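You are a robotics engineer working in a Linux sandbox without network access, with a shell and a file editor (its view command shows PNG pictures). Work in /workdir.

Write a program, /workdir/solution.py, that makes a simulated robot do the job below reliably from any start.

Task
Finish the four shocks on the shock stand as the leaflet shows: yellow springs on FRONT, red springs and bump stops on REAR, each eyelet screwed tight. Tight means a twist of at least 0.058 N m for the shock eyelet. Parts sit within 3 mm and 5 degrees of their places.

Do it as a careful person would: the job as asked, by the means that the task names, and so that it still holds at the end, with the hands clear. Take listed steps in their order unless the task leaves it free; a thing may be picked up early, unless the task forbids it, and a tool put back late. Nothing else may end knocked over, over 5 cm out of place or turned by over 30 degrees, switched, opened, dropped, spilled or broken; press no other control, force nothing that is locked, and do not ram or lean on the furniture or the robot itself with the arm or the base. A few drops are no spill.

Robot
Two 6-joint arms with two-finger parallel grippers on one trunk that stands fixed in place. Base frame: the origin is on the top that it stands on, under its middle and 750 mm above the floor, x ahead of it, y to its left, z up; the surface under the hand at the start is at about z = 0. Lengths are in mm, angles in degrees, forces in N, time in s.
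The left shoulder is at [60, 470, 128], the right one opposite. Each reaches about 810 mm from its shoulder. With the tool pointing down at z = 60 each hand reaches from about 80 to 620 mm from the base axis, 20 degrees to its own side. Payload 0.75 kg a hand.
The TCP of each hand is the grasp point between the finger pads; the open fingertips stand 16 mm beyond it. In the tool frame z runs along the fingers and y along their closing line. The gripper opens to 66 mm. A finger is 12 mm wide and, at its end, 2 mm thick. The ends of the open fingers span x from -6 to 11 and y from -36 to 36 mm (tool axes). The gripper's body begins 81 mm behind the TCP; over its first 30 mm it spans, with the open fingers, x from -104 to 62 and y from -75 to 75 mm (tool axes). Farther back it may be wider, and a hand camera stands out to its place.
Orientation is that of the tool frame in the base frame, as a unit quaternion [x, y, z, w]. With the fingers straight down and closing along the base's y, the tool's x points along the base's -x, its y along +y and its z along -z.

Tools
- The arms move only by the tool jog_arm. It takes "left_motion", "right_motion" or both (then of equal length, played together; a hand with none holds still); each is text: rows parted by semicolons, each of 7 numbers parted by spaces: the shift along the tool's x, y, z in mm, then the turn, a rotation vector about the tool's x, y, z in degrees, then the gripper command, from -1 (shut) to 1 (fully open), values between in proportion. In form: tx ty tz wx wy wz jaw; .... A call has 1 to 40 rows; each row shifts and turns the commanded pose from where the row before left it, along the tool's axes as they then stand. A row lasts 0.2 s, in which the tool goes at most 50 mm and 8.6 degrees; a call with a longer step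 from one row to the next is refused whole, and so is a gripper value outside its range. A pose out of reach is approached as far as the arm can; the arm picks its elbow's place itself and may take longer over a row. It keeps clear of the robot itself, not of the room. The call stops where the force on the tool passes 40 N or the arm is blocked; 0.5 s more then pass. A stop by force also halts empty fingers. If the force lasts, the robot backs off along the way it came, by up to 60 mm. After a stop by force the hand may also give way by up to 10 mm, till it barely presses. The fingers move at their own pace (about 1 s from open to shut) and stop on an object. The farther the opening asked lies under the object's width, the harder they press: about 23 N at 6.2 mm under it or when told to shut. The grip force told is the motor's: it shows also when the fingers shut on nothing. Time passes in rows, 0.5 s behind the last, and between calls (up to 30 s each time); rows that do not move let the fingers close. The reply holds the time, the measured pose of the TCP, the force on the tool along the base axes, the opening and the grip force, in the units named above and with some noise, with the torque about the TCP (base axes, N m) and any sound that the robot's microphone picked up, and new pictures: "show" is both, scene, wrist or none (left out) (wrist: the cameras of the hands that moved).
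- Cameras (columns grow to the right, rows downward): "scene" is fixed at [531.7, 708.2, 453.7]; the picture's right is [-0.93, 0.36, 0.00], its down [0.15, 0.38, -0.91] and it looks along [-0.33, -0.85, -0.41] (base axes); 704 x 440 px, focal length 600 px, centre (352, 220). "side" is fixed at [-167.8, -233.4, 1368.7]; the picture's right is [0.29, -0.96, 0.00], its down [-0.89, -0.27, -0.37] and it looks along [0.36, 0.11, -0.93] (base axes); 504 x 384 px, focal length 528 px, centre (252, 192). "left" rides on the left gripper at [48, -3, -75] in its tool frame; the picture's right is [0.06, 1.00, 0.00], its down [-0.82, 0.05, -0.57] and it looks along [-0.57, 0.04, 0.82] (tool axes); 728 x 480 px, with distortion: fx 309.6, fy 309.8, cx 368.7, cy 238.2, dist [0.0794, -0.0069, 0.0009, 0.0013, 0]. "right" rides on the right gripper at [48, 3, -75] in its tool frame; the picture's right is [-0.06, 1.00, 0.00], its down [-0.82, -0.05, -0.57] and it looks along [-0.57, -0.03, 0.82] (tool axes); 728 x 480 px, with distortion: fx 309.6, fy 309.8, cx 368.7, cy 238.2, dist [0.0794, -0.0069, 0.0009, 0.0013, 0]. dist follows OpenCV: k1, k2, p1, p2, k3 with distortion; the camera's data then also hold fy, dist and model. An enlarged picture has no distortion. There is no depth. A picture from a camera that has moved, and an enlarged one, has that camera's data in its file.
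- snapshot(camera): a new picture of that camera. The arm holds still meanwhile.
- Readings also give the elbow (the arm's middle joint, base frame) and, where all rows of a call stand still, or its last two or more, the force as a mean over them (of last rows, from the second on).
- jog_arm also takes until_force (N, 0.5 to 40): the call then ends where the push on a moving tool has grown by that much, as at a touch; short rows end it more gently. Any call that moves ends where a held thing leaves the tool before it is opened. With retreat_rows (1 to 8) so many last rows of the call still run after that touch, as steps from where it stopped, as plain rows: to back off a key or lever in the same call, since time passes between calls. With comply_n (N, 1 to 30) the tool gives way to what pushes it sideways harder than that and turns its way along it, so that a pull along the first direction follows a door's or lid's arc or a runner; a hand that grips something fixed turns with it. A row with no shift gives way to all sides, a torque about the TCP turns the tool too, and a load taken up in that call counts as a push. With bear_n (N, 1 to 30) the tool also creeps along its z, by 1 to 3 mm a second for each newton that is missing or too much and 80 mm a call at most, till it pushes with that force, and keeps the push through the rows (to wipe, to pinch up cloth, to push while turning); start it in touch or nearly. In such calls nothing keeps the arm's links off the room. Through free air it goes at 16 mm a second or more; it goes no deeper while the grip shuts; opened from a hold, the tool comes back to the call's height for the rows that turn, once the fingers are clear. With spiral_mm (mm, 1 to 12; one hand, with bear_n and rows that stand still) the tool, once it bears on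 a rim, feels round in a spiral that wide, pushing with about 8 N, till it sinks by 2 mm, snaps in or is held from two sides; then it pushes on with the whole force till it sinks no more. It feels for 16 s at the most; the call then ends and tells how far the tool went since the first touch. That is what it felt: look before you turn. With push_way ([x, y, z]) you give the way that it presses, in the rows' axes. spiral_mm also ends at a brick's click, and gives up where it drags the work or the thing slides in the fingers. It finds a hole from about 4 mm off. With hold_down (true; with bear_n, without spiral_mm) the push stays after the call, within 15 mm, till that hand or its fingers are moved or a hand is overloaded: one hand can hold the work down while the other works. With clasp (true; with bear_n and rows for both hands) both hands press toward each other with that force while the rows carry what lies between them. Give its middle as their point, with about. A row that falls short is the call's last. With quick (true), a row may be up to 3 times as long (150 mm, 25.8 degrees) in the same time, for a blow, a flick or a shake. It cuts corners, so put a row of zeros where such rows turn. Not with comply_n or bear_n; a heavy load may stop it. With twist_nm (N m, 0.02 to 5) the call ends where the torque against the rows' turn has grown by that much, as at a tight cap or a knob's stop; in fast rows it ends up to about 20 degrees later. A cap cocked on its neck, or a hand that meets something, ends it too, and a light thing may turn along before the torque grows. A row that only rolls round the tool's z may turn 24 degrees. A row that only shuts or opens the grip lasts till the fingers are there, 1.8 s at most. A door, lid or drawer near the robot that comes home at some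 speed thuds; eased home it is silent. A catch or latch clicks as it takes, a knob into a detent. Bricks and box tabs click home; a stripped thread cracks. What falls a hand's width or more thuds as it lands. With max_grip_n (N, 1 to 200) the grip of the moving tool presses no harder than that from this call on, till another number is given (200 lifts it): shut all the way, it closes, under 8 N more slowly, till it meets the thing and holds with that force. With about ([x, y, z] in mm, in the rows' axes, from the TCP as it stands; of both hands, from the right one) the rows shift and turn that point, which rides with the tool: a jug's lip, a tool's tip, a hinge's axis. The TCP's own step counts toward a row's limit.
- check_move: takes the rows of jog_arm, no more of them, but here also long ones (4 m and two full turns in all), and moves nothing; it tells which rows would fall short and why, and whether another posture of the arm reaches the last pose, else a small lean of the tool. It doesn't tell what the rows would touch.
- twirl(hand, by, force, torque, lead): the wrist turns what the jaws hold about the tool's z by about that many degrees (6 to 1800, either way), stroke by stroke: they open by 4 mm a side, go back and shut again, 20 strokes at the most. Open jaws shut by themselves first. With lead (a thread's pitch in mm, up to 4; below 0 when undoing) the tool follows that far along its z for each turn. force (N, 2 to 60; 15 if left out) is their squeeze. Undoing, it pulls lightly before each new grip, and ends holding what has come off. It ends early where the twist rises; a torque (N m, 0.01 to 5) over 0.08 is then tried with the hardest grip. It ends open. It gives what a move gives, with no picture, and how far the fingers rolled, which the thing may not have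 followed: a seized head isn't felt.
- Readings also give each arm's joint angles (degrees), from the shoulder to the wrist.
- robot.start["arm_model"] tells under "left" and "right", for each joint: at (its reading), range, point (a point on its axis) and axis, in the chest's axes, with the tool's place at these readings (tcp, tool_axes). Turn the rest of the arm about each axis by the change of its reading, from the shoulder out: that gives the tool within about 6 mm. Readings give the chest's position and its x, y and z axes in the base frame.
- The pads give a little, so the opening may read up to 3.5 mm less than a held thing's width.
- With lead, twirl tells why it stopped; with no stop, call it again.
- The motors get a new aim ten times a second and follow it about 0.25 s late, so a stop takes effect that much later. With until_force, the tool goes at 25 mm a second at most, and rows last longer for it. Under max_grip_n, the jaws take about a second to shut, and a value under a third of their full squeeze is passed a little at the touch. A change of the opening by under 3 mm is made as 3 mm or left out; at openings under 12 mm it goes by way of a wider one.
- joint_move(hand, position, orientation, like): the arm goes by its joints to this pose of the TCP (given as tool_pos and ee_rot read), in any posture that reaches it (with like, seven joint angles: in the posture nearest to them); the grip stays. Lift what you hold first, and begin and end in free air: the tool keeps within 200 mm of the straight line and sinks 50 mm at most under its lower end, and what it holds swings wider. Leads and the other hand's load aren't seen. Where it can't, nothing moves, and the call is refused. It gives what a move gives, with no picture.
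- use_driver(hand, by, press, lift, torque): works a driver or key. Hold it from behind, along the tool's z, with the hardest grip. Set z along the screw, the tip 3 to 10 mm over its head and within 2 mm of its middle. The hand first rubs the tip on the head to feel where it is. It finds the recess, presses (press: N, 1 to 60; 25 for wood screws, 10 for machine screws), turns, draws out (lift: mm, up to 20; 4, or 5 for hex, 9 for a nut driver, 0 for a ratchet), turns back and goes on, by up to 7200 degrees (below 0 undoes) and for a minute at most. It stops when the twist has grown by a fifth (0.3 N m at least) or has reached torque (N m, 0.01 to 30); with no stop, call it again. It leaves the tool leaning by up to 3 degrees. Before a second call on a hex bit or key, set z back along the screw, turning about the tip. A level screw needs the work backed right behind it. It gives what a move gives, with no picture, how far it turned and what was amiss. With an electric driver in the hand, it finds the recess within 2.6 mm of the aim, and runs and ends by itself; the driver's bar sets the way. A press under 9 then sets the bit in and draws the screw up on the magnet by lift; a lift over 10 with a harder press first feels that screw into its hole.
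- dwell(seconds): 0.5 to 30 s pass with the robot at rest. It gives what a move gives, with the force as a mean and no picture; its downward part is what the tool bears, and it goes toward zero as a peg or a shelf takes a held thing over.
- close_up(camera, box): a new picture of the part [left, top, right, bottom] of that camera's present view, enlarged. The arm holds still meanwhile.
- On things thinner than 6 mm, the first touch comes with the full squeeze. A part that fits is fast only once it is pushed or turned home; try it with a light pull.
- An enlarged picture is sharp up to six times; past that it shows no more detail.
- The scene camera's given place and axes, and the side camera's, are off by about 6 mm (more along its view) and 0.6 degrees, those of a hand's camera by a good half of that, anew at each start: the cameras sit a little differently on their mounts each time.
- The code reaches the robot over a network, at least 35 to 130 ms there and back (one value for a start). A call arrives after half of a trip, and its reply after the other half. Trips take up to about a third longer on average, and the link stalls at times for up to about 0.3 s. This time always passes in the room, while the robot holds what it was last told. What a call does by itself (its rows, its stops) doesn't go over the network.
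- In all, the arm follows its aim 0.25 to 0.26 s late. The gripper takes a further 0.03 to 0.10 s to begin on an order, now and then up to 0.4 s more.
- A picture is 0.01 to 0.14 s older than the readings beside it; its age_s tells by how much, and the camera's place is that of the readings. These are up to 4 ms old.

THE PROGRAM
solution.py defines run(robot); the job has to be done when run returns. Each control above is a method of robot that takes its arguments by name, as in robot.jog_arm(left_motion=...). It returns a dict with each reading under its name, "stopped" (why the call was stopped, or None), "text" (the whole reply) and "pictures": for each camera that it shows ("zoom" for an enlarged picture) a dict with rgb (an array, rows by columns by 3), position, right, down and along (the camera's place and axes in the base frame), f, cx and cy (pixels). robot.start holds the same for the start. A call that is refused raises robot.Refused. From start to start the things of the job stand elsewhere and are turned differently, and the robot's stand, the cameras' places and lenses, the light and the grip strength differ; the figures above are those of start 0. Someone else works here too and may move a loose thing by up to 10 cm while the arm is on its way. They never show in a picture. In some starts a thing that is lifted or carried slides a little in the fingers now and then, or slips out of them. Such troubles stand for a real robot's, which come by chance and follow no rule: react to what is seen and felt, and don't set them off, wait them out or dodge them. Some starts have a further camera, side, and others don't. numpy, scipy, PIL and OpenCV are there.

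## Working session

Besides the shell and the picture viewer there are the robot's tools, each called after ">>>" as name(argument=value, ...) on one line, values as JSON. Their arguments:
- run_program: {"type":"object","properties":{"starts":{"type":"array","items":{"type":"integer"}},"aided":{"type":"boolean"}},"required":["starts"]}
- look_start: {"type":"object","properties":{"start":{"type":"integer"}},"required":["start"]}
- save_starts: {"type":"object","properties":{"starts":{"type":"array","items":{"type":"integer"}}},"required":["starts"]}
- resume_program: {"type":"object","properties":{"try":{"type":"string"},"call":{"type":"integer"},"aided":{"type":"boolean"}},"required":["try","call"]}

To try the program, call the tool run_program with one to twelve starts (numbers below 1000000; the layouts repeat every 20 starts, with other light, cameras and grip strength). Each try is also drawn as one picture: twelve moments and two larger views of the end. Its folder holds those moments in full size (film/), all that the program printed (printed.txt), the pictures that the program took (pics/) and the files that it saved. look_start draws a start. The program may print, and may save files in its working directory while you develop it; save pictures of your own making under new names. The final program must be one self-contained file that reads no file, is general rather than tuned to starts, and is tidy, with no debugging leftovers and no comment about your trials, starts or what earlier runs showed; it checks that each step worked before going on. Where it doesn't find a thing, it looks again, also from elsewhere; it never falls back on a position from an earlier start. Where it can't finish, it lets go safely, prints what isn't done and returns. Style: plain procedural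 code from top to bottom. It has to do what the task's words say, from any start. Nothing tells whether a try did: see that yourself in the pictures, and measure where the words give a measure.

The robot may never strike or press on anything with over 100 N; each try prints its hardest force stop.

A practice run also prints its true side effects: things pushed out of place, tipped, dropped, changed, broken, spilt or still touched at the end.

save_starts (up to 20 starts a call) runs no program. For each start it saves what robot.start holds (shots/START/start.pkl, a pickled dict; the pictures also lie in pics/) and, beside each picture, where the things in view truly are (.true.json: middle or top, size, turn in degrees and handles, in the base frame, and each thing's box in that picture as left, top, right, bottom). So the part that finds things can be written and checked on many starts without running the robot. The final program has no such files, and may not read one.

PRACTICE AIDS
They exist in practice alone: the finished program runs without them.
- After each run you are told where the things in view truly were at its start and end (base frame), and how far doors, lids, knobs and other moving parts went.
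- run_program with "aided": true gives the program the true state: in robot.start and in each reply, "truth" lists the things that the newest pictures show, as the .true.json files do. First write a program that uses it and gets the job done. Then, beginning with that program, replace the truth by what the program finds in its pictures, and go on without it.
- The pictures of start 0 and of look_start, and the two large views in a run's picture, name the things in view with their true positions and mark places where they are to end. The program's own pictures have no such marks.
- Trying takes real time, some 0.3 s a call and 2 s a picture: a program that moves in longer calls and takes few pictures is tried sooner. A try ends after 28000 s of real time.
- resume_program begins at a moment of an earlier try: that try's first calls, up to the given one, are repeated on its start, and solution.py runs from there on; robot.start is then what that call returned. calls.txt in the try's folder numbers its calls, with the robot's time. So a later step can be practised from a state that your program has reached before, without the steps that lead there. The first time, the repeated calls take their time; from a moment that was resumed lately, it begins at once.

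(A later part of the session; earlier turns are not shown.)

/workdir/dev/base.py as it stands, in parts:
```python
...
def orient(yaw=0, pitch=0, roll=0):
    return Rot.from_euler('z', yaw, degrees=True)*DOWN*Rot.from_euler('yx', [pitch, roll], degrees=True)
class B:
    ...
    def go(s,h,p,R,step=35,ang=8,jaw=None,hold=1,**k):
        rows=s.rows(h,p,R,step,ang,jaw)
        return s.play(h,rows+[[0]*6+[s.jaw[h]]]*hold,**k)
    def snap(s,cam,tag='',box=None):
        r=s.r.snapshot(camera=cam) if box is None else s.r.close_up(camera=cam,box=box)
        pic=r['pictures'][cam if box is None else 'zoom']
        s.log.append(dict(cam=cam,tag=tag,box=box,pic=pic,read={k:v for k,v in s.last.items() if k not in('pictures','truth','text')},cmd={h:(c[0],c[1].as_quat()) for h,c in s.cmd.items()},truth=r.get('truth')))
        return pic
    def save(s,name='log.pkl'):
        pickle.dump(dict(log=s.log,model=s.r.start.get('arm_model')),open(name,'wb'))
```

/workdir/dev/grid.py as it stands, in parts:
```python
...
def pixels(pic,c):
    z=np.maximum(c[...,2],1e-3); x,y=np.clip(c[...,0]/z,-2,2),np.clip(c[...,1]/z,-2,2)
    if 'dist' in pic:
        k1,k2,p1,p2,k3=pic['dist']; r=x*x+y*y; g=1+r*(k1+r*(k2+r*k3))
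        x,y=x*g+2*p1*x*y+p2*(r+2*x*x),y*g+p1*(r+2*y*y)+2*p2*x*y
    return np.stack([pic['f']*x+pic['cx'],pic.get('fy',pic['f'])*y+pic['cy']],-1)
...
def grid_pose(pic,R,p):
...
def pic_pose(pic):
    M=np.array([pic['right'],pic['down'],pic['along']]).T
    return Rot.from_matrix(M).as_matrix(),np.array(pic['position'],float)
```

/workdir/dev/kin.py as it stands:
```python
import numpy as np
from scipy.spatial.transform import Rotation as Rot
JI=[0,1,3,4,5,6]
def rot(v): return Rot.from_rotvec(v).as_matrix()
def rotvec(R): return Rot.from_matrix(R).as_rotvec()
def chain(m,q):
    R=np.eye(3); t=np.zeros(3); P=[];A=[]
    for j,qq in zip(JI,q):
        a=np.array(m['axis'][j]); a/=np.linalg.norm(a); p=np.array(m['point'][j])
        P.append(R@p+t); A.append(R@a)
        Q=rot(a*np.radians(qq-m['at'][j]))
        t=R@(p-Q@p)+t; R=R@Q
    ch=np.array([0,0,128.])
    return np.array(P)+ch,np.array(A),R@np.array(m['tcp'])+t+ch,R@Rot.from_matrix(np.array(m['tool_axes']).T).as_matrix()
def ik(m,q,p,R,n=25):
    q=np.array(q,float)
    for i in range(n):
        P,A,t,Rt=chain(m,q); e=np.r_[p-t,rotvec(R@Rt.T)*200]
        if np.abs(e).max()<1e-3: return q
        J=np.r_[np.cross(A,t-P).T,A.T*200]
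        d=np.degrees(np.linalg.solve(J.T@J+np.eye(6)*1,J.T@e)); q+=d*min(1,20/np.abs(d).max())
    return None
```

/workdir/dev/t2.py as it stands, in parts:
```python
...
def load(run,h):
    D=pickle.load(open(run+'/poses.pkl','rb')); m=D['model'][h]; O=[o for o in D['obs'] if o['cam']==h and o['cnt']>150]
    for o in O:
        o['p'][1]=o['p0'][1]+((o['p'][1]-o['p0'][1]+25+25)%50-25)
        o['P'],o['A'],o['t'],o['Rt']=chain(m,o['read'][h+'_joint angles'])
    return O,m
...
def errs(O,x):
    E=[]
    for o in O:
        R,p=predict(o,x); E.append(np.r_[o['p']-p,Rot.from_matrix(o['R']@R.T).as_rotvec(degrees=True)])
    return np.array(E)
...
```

```bash
cd /workdir
python3 - <<'E'
import sys; sys.path.insert(0,'dev')
from t2 import *
for run,h in (('runs/004_start1','right'),('runs/004_start1','left'),('runs/004_start0','right')):
    O,m=load(run,h)
    x0=np.zeros(27); x0[18:20]=1
    pr=np.r_[[3]*6,[5]*3,[1]*3,[1]*6,1,1,20,3,3,3,.3,.3,.3]
    f=lambda x:np.r_[(errs(O,x)/[.15,.15,.15,.03,.03,.03]).ravel(),(x-x0)/pr]
    x=least_squares(f,x0,loss='soft_l1').x;x=least_squares(f,x,loss='cauchy').x; E=errs(O,x)
    print(' off',x[:6],'cam',x[6:12],'\n flex',x[12:18],'mass',x[18:21],'base',x[21:], 'mad',np.median(np.abs(E),0)*1.48)
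    for i in np.argsort(-np.linalg.norm(E[:,:3],axis=1))[:5]: print(O[i]['n'],O[i]['cnt'],E[i],O[i]['read'][h+'_joint angles'],O[i]['read'][h+'_ft_force'])
E
cat > solution.py <<'E'
import sys; sys.path.insert(0,'/workdir/dev')
from base import *
from grid import *
def run(robot):
    b=B(robot)
    def view(h,P,R,targets):
        b.go(h,[b.cmd[h][0][0],b.cmd[h][0][1],210],b.cmd[h][1]); b.go(h,[P[0],P[1],210],R); b.go(h,P,R,hold=6)
        pic=b.snap(h,'full'); R0,p0=pic_pose(pic); g=grid_pose(pic,R0,p0)
        if g is None: print('no grid'); g=(R0,p0+[0,25,0],None)
        Rc,pc,_=g; pc[1]=p0[1]+((pc[1]-p0[1]+50)%50-25); b.log[-1]['pose']=(Rc,pc)
        for t,size in targets:
            c=(np.array(t)-pc)@Rc; u,v=pixels(pic,c); r=max(size*310/c[2]/2,40)
            box=[int(max(0,u-r*1.5)),int(max(0,v-r)),int(min(728,u+r*1.5)),int(min(480,v+r))]
            try: b.snap(h,str(t),box); b.log[-1]['pose']=(Rc,pc)
            except robot.Refused as e: print(t,box,e)
    view('left',[250,330,280],orient(),[])
    view('right',[260,-190,110],orient(20,-30),[((350,-153,125),40),((350,-153,60),90),((350,-101,125),40),((350,-49,120),40),((350,-75,80),200),((343,-254,22),40)])
    view('right',[350,-153,185],orient(0,0),[((350,-153,125),40),((350,-101,125),40)])
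    view('right',[280,-320,70],orient(0,-30),[((350,-351,30),40),((430,-351,22),30),((430,-293,54),100),((343,-254,22),40)])
    view('right',[270,-351,70],orient(0,0),[((270,-351,35),40)])
    view('right',[343,-254,50],orient(0,0),[((343,-254,22),40)])
    view('right',[260,-300,210],orient(0,0),[])
    view('left',[323,152,50],orient(0,0),[((323,152,21),40),((430,143,47),90),((350,201,30),40)])
    view('left',[440,203,60],orient(-30,0),[((448,203,22),30)])
    view('left',[300,100,110],orient(-60,-30),[((350,3,115),40),((350,3,55),80)])
    b.snap('scene','grip',[150,60,450,250]); b.snap('side','grip',[80,100,260,240])
    b.save()
E
```

```text
 off [-0.11 -0.07  0.02  0.34 -2.79  1.9 ] cam [-1.82  0.4  -4.33 -0.14 -0.19 -0.03] 
 flex [ 0.   -0.    0.02  0.06 -0.11 -0.35] mass [1.   1.02 9.16] base [-8.06 -1.78 -0.44 -0.08 -0.07 -0.  ] mad [0.19 0.22 0.18 0.03 0.04 0.02]
5 717 [ 1.65  2.43  3.61  0.28 -0.16 -0.01] [55.0, 48.4, 0.0, 13.7, -0.7, 116.6, 72.1] [-1.2, -3.2, 0.3]
4 301 [ 0.41 -0.46 -0.88  0.16  0.01  0.02] [23.3, -26.7, 0.0, 119.7, 3.4, 76.2, -23.2] [2.8, 2.5, 1.4]
14 218 [-0.18  0.26  0.86 -0.11 -0.05 -0.02] [20.0, -27.0, 0.0, 118.6, 0.5, 87.2, 18.8] [3.4, 0.9, 1.4]
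26 337 [ 0.75  0.1   0.36 -0.01  0.05  0.02] [55.9, -14.9, 0.0, 107.5, -12.5, 88.8, -7.8] [1.7, 2.7, 1.3]
21 260 [ 0.02  0.32  0.63 -0.11 -0.01 -0.02] [27.8, -19.0, 0.0, 119.7, 0.2, 77.9, 21.3] [3.3, 1.9, 0.3]
 off [ 0.47  0.2   0.18 -1.69 -0.23 -0.61] cam [ 1.66 -2.18  1.44 -0.06 -0.06  0.27] 
 flex [ 0.   -0.   -0.01 -0.22 -0.13  0.05] mass [  1.03   1.13 -36.  ] base [ 0.67 -1.19 -1.01  0.18 -0.29 -0.  ] mad [0.16 0.15 0.13 0.02 0.03 0.02]
80 312 [ 0.9   0.06  0.38 -0.05  0.19  0.02] [8.6, -6.7, 0.0, 107.2, 21.5, 74.1, 26.4] [-3.5, 0.6, -2.2]
61 964 [-0.22  0.6  -0.3  -0.    0.02 -0.  ] [63.5, 45.0, 0.0, 15.7, 0.8, 112.2, 33.9] [-1.6, 3.7, -0.2]
98 196 [ 0.18 -0.45  0.47  0.02  0.13  0.03] [37.0, -1.3, 0.0, 102.4, -15.8, 80.9, 66.9] [-3.5, 1.9, -2.1]
59 783 [-0.31  0.1  -0.37 -0.02  0.03  0.03] [51.0, 46.4, 0.0, 16.2, 3.1, 111.0, 30.3] [-2.2, 2.9, -1.0]
100 754 [-0.3   0.22 -0.23 -0.04  0.04  0.03] [51.0, 48.3, 0.0, 16.0, 6.0, 110.8, 55.7] [-3.4, 3.3, -1.5]
 off [-0.15 -0.19  0.25  0.42 -0.73  0.4 ] cam [-2.26  0.14 -0.43 -0.12 -0.09  0.05] 
 flex [ 0.    0.   -0.    0.05 -0.01  0.14] mass [1.01 1.02 4.72] base [-1.2  -0.75  0.3   0.04  0.12 -0.  ] mad [0.2  0.12 0.13 0.01 0.03 0.01]
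17 566 [-0.58  0.23  0.19 -0.01 -0.06 -0.03] [51.0, 16.3, 0.0, 70.2, -2.2, 75.1, 4.4] [-3.1, -6.0, -1.8]
6 487 [ 0.55 -0.17  0.09 -0.01  0.06 -0.02] [33.8, -26.4, 0.0, 121.8, -9.9, 65.9, 30.2] [2.5, 2.3, 1.2]
52 662 [ 0.23 -0.27 -0.28  0.03  0.02  0.02] [13.2, -13.9, 0.0, 110.7, 0.7, 81.8, -41.9] [0.5, 0.7, 2.1]
14 551 [ 0.33  0.08  0.21 -0.01  0.05  0.02] [20.2, -26.3, 0.0, 118.0, 0.5, 87.2, 18.9] [3.0, 1.8, 0.9]
15 597 [ 0.01 -0.22  0.3   0.02  0.05 -0.01] [55.5, 26.5, 0.0, 49.4, 1.0, 95.3, 49.6] [-3.9, -6.6, -3.9]
```

>>> run_program(starts=[0])

```text
start 0: the program ran to its end; ended at 61 s after 62 calls; force stops 0; side effects: none; picture: runs/006_start0/film.png
truly, at the start (base frame, mm): preload collar middle [323.0, 152.0, 21.0], turned -65.0 degrees; short spring middle [430.0, 143.0, 47.0], turned -90.0 degrees; spring cup middle [465.0, 4.0, 22.0], turned -97.0 degrees; preload collar middle [512.0, -398.0, 5.0], turned 167.0 degrees; short spring middle [437.0, -215.0, 47.0], turned -131.0 degrees; spring cup middle [379.0, -405.0, 6.0], turned 147.0 degrees; preload collar middle [384.0, 96.0, 21.0], turned -44.0 degrees; long spring middle [430.0, 85.0, 54.0], turned -90.0 degrees; spring cup middle [213.0, 78.0, 22.0], turned -136.0 degrees; bump stop middle [448.0, 203.0, 22.0], turned -176.0 degrees; preload collar middle [176.0, -328.0, 5.0], turned -117.0 degrees; long spring middle [430.0, -293.0, 54.0], turned -90.0 degrees; spring cup middle [343.0, -254.0, 22.0], turned 84.0 degrees; bump stop middle [430.0, -351.0, 22.0], turned -90.0 degrees; shock eyelet middle [270.0, 201.0, 30.0], turned -90.0 degrees; shock eyelet middle [270.0, -351.0, 30.0], turned -90.0 degrees
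truly, at the end (base frame, mm): preload collar middle [323.0, 152.0, 21.0], turned -65.0 degrees; short spring middle [430.0, 143.0, 47.0], turned -90.0 degrees; spring cup middle [465.0, 4.0, 22.0], turned -97.0 degrees; preload collar middle [512.0, -398.0, 5.0], turned 167.0 degrees; short spring middle [437.0, -215.0, 47.0], turned -131.0 degrees; spring cup middle [379.0, -405.0, 6.0], turned 147.0 degrees; preload collar middle [384.0, 96.0, 21.0], turned -44.0 degrees; long spring middle [430.0, 85.0, 54.0], turned -90.0 degrees; spring cup middle [213.0, 78.0, 22.0], turned -136.0 degrees; bump stop middle [448.0, 203.0, 22.0], turned -176.0 degrees; preload collar middle [176.0, -328.0, 5.0], turned -117.0 degrees; long spring middle [430.0, -293.0, 54.0], turned -90.0 degrees; spring cup middle [343.0, -254.0, 22.0], turned 84.0 degrees; bump stop middle [430.0, -351.0, 22.0], turned -90.0 degrees; shock eyelet middle [270.0, 201.0, 30.0], turned -90.0 degrees; shock eyelet middle [270.0, -351.0, 30.0], turned -90.0 degrees
```

```bash
cd /workdir; cat runs/006_start0/printed.txt; cat > dev/sheet.py <<'E'
import sys,pickle,numpy as np
from PIL import Image, ImageDraw
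def sheet(ims,name,cols=3,w=485,labels=None):
    h=int(w*480/728); rows=(len(ims)+cols-1)//cols
    W=Image.new('RGB',(w*cols,h*rows))
    for i,m in enumerate(ims):
        m=Image.fromarray(m) if isinstance(m,np.ndarray) else Image.open(m)
        s=min(w/m.width,h/m.height); m=m.resize((int(m.width*s),int(m.height*s)),Image.LANCZOS)
        if labels: ImageDraw.Draw(m).text((3,3),str(labels[i]),fill=(255,255,0))
        W.paste(m,(w*(i%cols),h*(i//cols)))
    W.save(name)
E
python3 -c "
import sys; sys.path.insert(0,'dev')
from sheet import *
L=pickle.load(open('runs/006_start0/log.pkl','rb'))['log']
I=[i for i,e in enumerate(L) if e['box']]
sheet([L[i]['pic']['rgb'] for i in I],'v/a.png',4,380,I)
"
```

```text
(no output)
```

View /workdir/v/a.png

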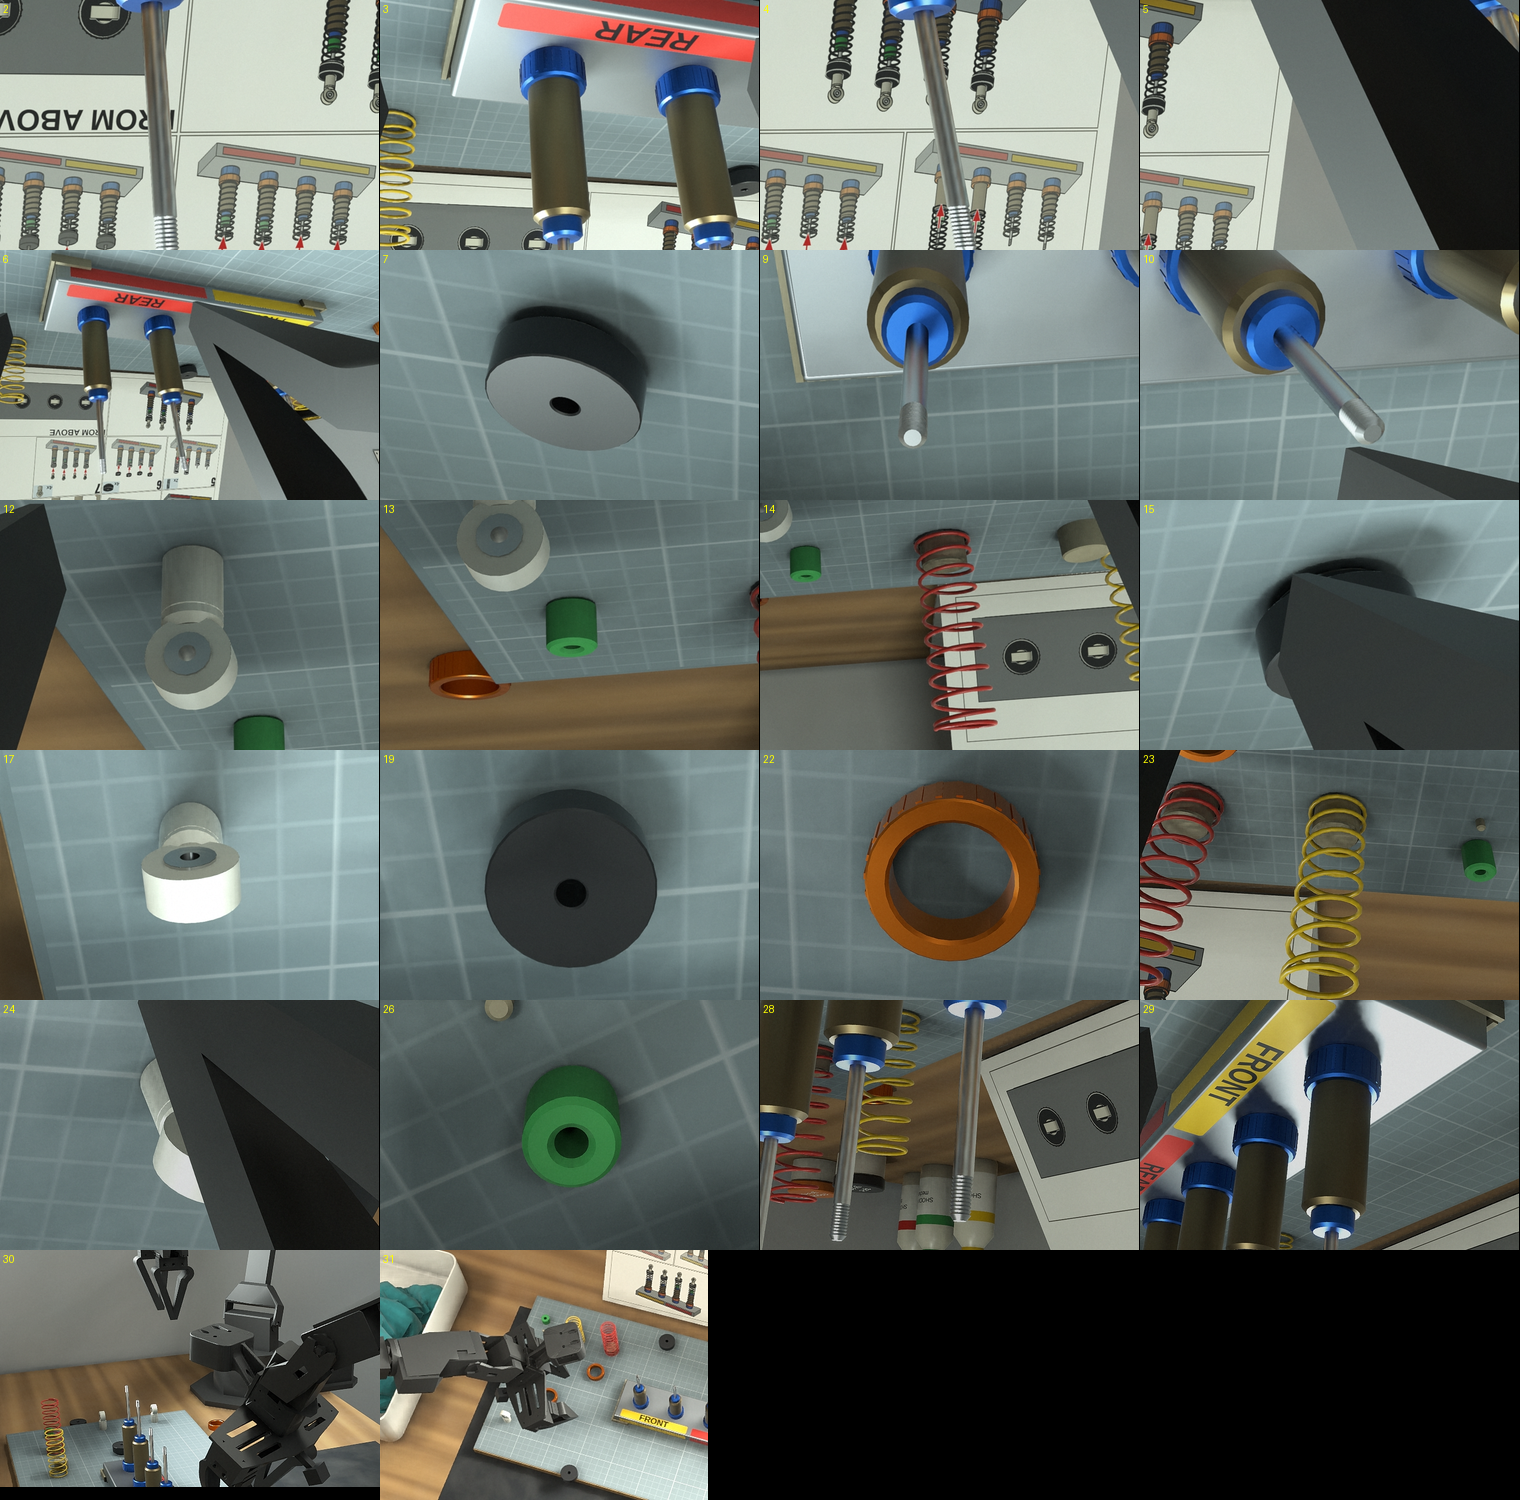

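```bash
cd /workdir; cat > dev/meas.py <<'E'
import sys,pickle; sys.path.insert(0,'/workdir/dev')
from grid import *
from PIL import Image, ImageDraw
def plane_view(pic,R,p,o,ex,ey,xr,yr,s,tick=5):
    xs=np.arange(xr[0],xr[1],1/s); ys=np.arange(yr[1],yr[0],-1/s)
    P=np.array(o)+xs[None,:,None]*np.array(ex)+ys[:,None,None]*np.array(ey)
    uv=pixels(pic,(P-p)@R).astype(np.float32)
    im=Image.fromarray(cv2.remap(pic['rgb'],uv[...,0],uv[...,1],cv2.INTER_CUBIC)); d=ImageDraw.Draw(im)
    for x in range(int(np.ceil(xr[0])),int(xr[1])):
        u=(x-xr[0])*s; d.line([u,0,u,10 if x%tick==0 else 4],fill='yellow')
        if x%tick==0: d.text((u+2,10),str(x),fill='yellow')
    for y in range(int(np.ceil(yr[0])),int(yr[1])):
        v=(yr[1]-y)*s; d.line([0,v,10 if y%tick==0 else 4,v],fill='yellow')
        if y%tick==0: d.text((12,v-5),str(y),fill='yellow')
    return im
def side(e,xy,zr,s,w=16):
    R,p=e['pose']; n=np.r_[np.array(xy)-p[:2],0]; n/=np.linalg.norm(n)
    return plane_view(e['pic'],R,p,[*xy,0],np.cross(n,[0,0,1]),[0,0,1],(-w,w),zr,s)
def top(e,c,s,w=16):
    R,p=e['pose']; return plane_view(e['pic'],R,p,c,[0,-1,0],[1,0,0],(-w,w),(-w,w),s)
def cat(ims,name):
    W=Image.new('RGB',(sum(m.width for m in ims),max(m.height for m in ims))); x=0
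    for m in ims: W.paste(m,(x,0)); x+=m.width
    W.save(name)
E
python3 -c "
import sys; sys.path.insert(0,'dev')
from meas import *
L=pickle.load(open('runs/006_start0/log.pkl','rb'))['log']
cat([side(L[6],(350,-153),(25,160),8),side(L[3],(350,-153),(25,160),8),side(L[2],(350,-153),(25,160),8),side(L[6],(350,-101),(25,160),8),side(L[29],(350,3),(25,160),8),side(L[28],(350,3),(25,160),8)],'v/a.png')
"
```

```text
(no output)
```

View /workdir/v/a.png

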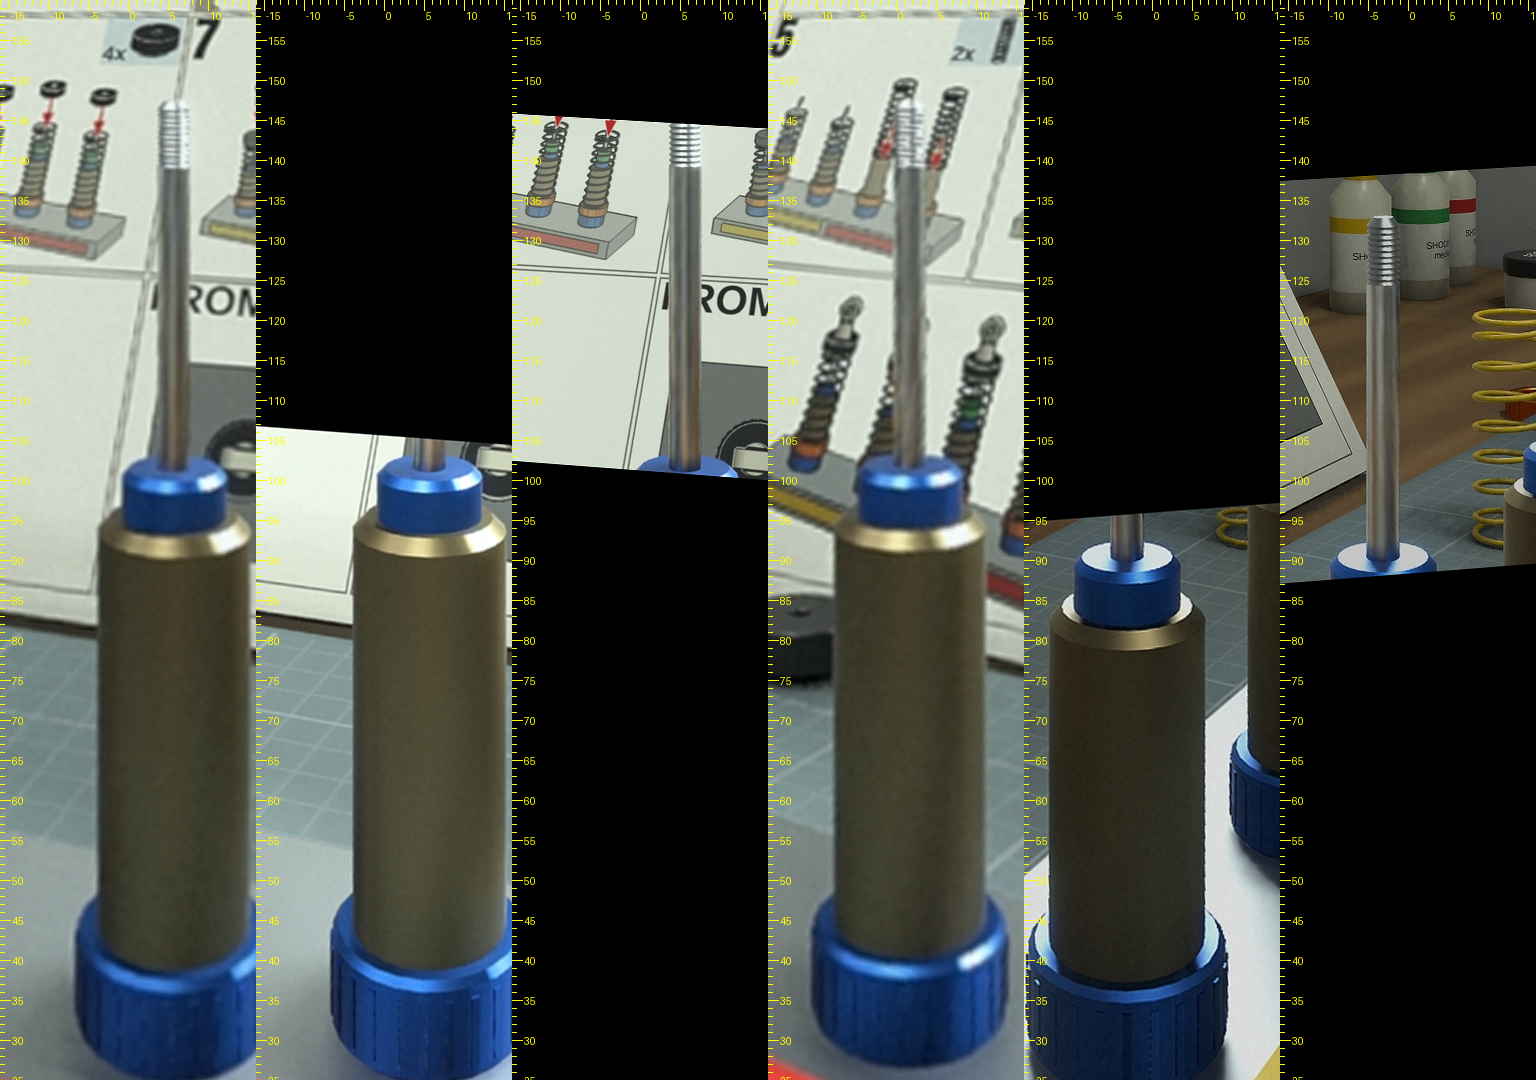

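```bash
cd /workdir; python3 -c "
import sys; sys.path.insert(0,'dev')
from meas import *
L=pickle.load(open('runs/006_start0/log.pkl','rb'))['log']
cat([side(L[6],(350,-159),(25,152),6,14),side(L[3],(350,-159),(25,152),6,14),side(L[29],(350,9),(25,152),6,14),side(L[28],(350,9),(25,152),6,14),side(L[12],(350,-351),(10,50),18,10),side(L[13],(430,-351),(10,50),18,10)],'v/a.png')
cat([top(L[19],(343,-254,28.5),14,15),top(L[22],(323,152,25),14,16),top(L[26],(448,203,28),18,9),top(L[9],(350,-159,102),14,12)],'v/b.png')
a,b=Image.open('v/a.png'),Image.open('v/b.png'); W=Image.new('RGB',(max(a.width,b.width),a.height+b.height)); W.paste(a,(0,0)); W.paste(b,(0,a.height)); W.save('v/a.png')
"
```

```text
(no output)
```

View /workdir/v/a.png

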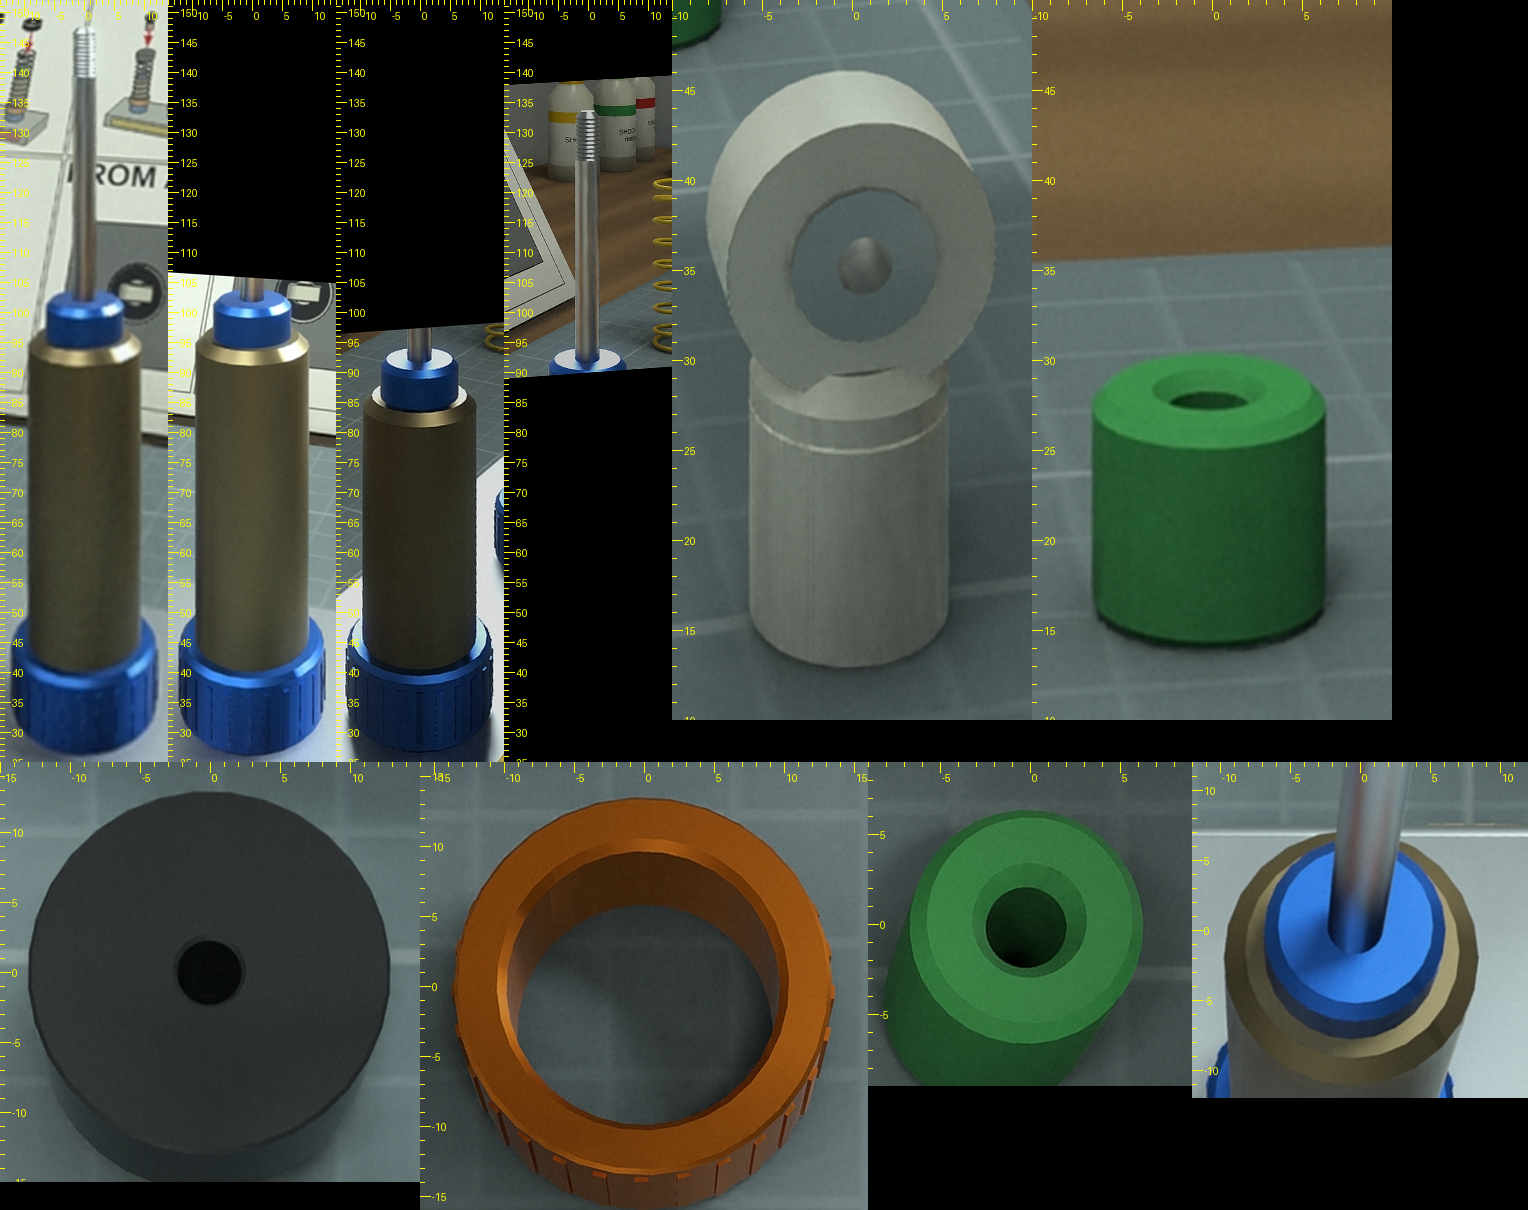

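```bash
cd /workdir
python3 -c "
import sys; sys.path.insert(0,'dev')
from meas import *
ims=[]
for s,c in ((0,-75),(5,-75),(17,25),(18,25),(15,25),(19,-75),(6,-25),(14,25)):
    d=pickle.load(open(f'shots/{s}/start.pkl','rb')); pic=d['pictures']['side']; R,p=pic_pose(pic)
    im=plane_view(pic,R,p,[0,0,0],[0,-1,0],[1,0,0],(-720,560),(-60,800),0.38,tick=100); ImageDraw.Draw(im).text((60,60),f'{s} c={c}',fill='red'); ims.append(im)
W=Image.new('RGB',(ims[0].width*3,ims[0].height*3))
for i,m in enumerate(ims): W.paste(m,(i%3*m.width,i//3*m.height))
W.save('v/a.png')
"
cat > solution.py <<'E'
import sys; sys.path.insert(0,'/workdir/dev')
from base import *
from grid import *
def run(robot):
    b=B(robot)
    b.go('left',[250,330,280],orient())
    b.go('right',[300,-120,230],orient())
    b.go('left',[300,200,200],orient(-90,-55),hold=4)
    for yaw in (0,90,180):
        b.go('right',[300,-120,230],orient(yaw),hold=4); b.snap('left','grip'); b.snap('left','grip',[200,180,560,420])
    b.go('right',[300,-120,230],orient(90),jaw=-.2,hold=6);  b.snap('left','grip',[200,180,560,420]); b.snap('right','f'); b.snap('right','f',[280,120,460,240])
    b.go('right',[300,-120,230],orient(0),jaw=1)
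    b.go('left',[260,230,230],orient(),hold=4)
    b.go('left',[300,230,200],orient(90,0),hold=4); b.snap('left','tub')
    b.go('left',[240,200,140],orient(60,-10),hold=4); b.snap('left','tub')
    b.go('left',[400,200,140],orient(120,-10),hold=4); b.snap('left','tub')
    b.save()
E
```

```text
(no output)
```

View /workdir/v/a.png

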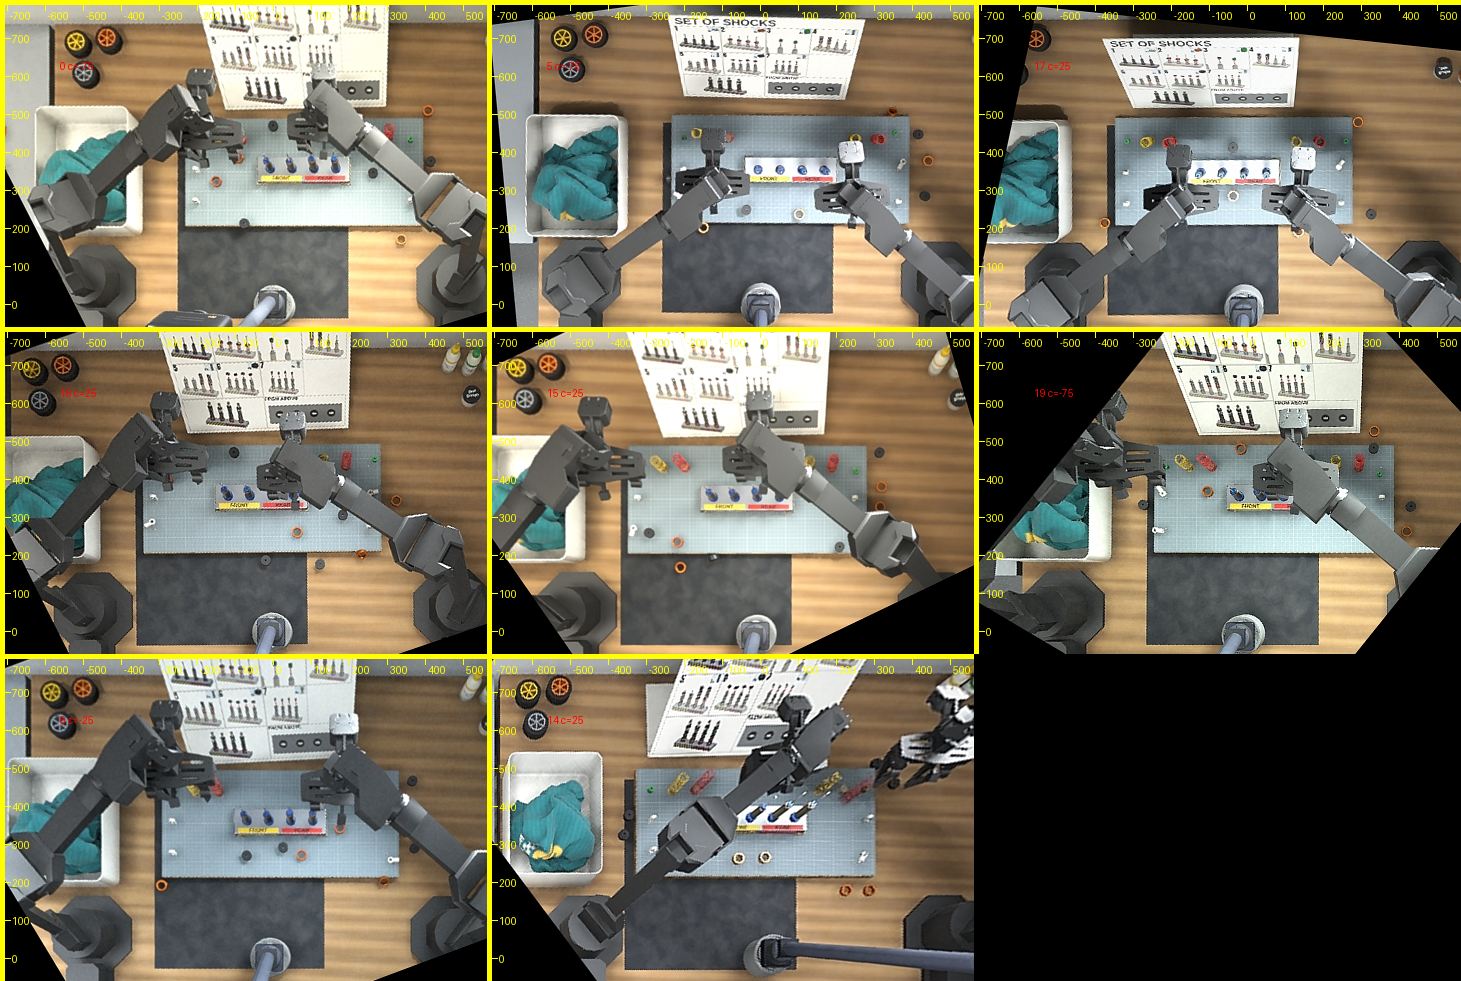

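>>> run_program(starts=[0])

```text
start 0: the program ran to its end; ended at 37 s after 24 calls; force stops 0; side effects: none; picture: runs/007_start0/film.png
truly, at the start (base frame, mm): preload collar middle [323.0, 152.0, 21.0], turned -65.0 degrees; short spring middle [430.0, 143.0, 47.0], turned -90.0 degrees; spring cup middle [465.0, 4.0, 22.0], turned -97.0 degrees; preload collar middle [512.0, -398.0, 5.0], turned 167.0 degrees; short spring middle [437.0, -215.0, 47.0], turned -131.0 degrees; spring cup middle [379.0, -405.0, 6.0], turned 147.0 degrees; preload collar middle [384.0, 96.0, 21.0], turned -44.0 degrees; long spring middle [430.0, 85.0, 54.0], turned -90.0 degrees; spring cup middle [213.0, 78.0, 22.0], turned -136.0 degrees; bump stop middle [448.0, 203.0, 22.0], turned -176.0 degrees; preload collar middle [176.0, -328.0, 5.0], turned -117.0 degrees; long spring middle [430.0, -293.0, 54.0], turned -90.0 degrees; spring cup middle [343.0, -254.0, 22.0], turned 84.0 degrees; bump stop middle [430.0, -351.0, 22.0], turned -90.0 degrees; shock eyelet middle [270.0, 201.0, 30.0], turned -90.0 degrees; shock eyelet middle [270.0, -351.0, 30.0], turned -90.0 degrees
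truly, at the end (base frame, mm): preload collar middle [323.0, 152.0, 21.0], turned -65.0 degrees; short spring middle [430.0, 143.0, 47.0], turned -90.0 degrees; spring cup middle [465.0, 4.0, 22.0], turned -97.0 degrees; preload collar middle [512.0, -398.0, 5.0], turned 167.0 degrees; short spring middle [437.0, -215.0, 47.0], turned -131.0 degrees; spring cup middle [379.0, -405.0, 6.0], turned 147.0 degrees; preload collar middle [384.0, 96.0, 21.0], turned -44.0 degrees; long spring middle [430.0, 85.0, 54.0], turned -90.0 degrees; spring cup middle [213.0, 78.0, 22.0], turned -136.0 degrees; bump stop middle [448.0, 203.0, 22.0], turned -176.0 degrees; preload collar middle [176.0, -328.0, 5.0], turned -117.0 degrees; long spring middle [430.0, -293.0, 54.0], turned -90.0 degrees; spring cup middle [343.0, -254.0, 22.0], turned 84.0 degrees; shock eyelet middle [270.0, 201.0, 30.0], turned -90.0 degrees; shock eyelet middle [270.0, -351.0, 30.0], turned -90.0 degrees; shock eyelet middle [350.0, 201.0, 30.0], turned -90.0 degrees
```

```bash
cd /workdir; python3 -c "
import sys; sys.path.insert(0,'dev')
from meas import *
from sheet import *
L=pickle.load(open('runs/007_start0/log.pkl','rb'))['log']
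ims=[]
for i in (0,2,4):
    e=L[i]; R,p=pic_pose(e['pic']); t=np.array(e['read']['right_tool_pos']); print(p,t)
    ims.append(plane_view(e['pic'],R,p,t,[1,0,0],[0,0,1],(-120,120),(-35,200),2,tick=20))
cat(ims,'v/b.png')
sheet([L[i]['pic']['rgb'] for i in (6,7,8,9,10,11)],'v/a.png',3,480)
a,b=Image.open('v/b.png'),Image.open('v/a.png'); W=Image.new('RGB',(max(a.width,b.width),a.height+b.height)); W.paste(a,(0,0)); W.paste(b,(0,a.height)); W.save('v/a.png')
"
```

```text
[293.1 290.1 203.4] [ 299.9 -122.6  231. ]
[293.5 290.1 203.6] [ 300.2 -121.3  230. ]
[293.9 290.5 203.6] [ 300.2 -122.   230.3]
```

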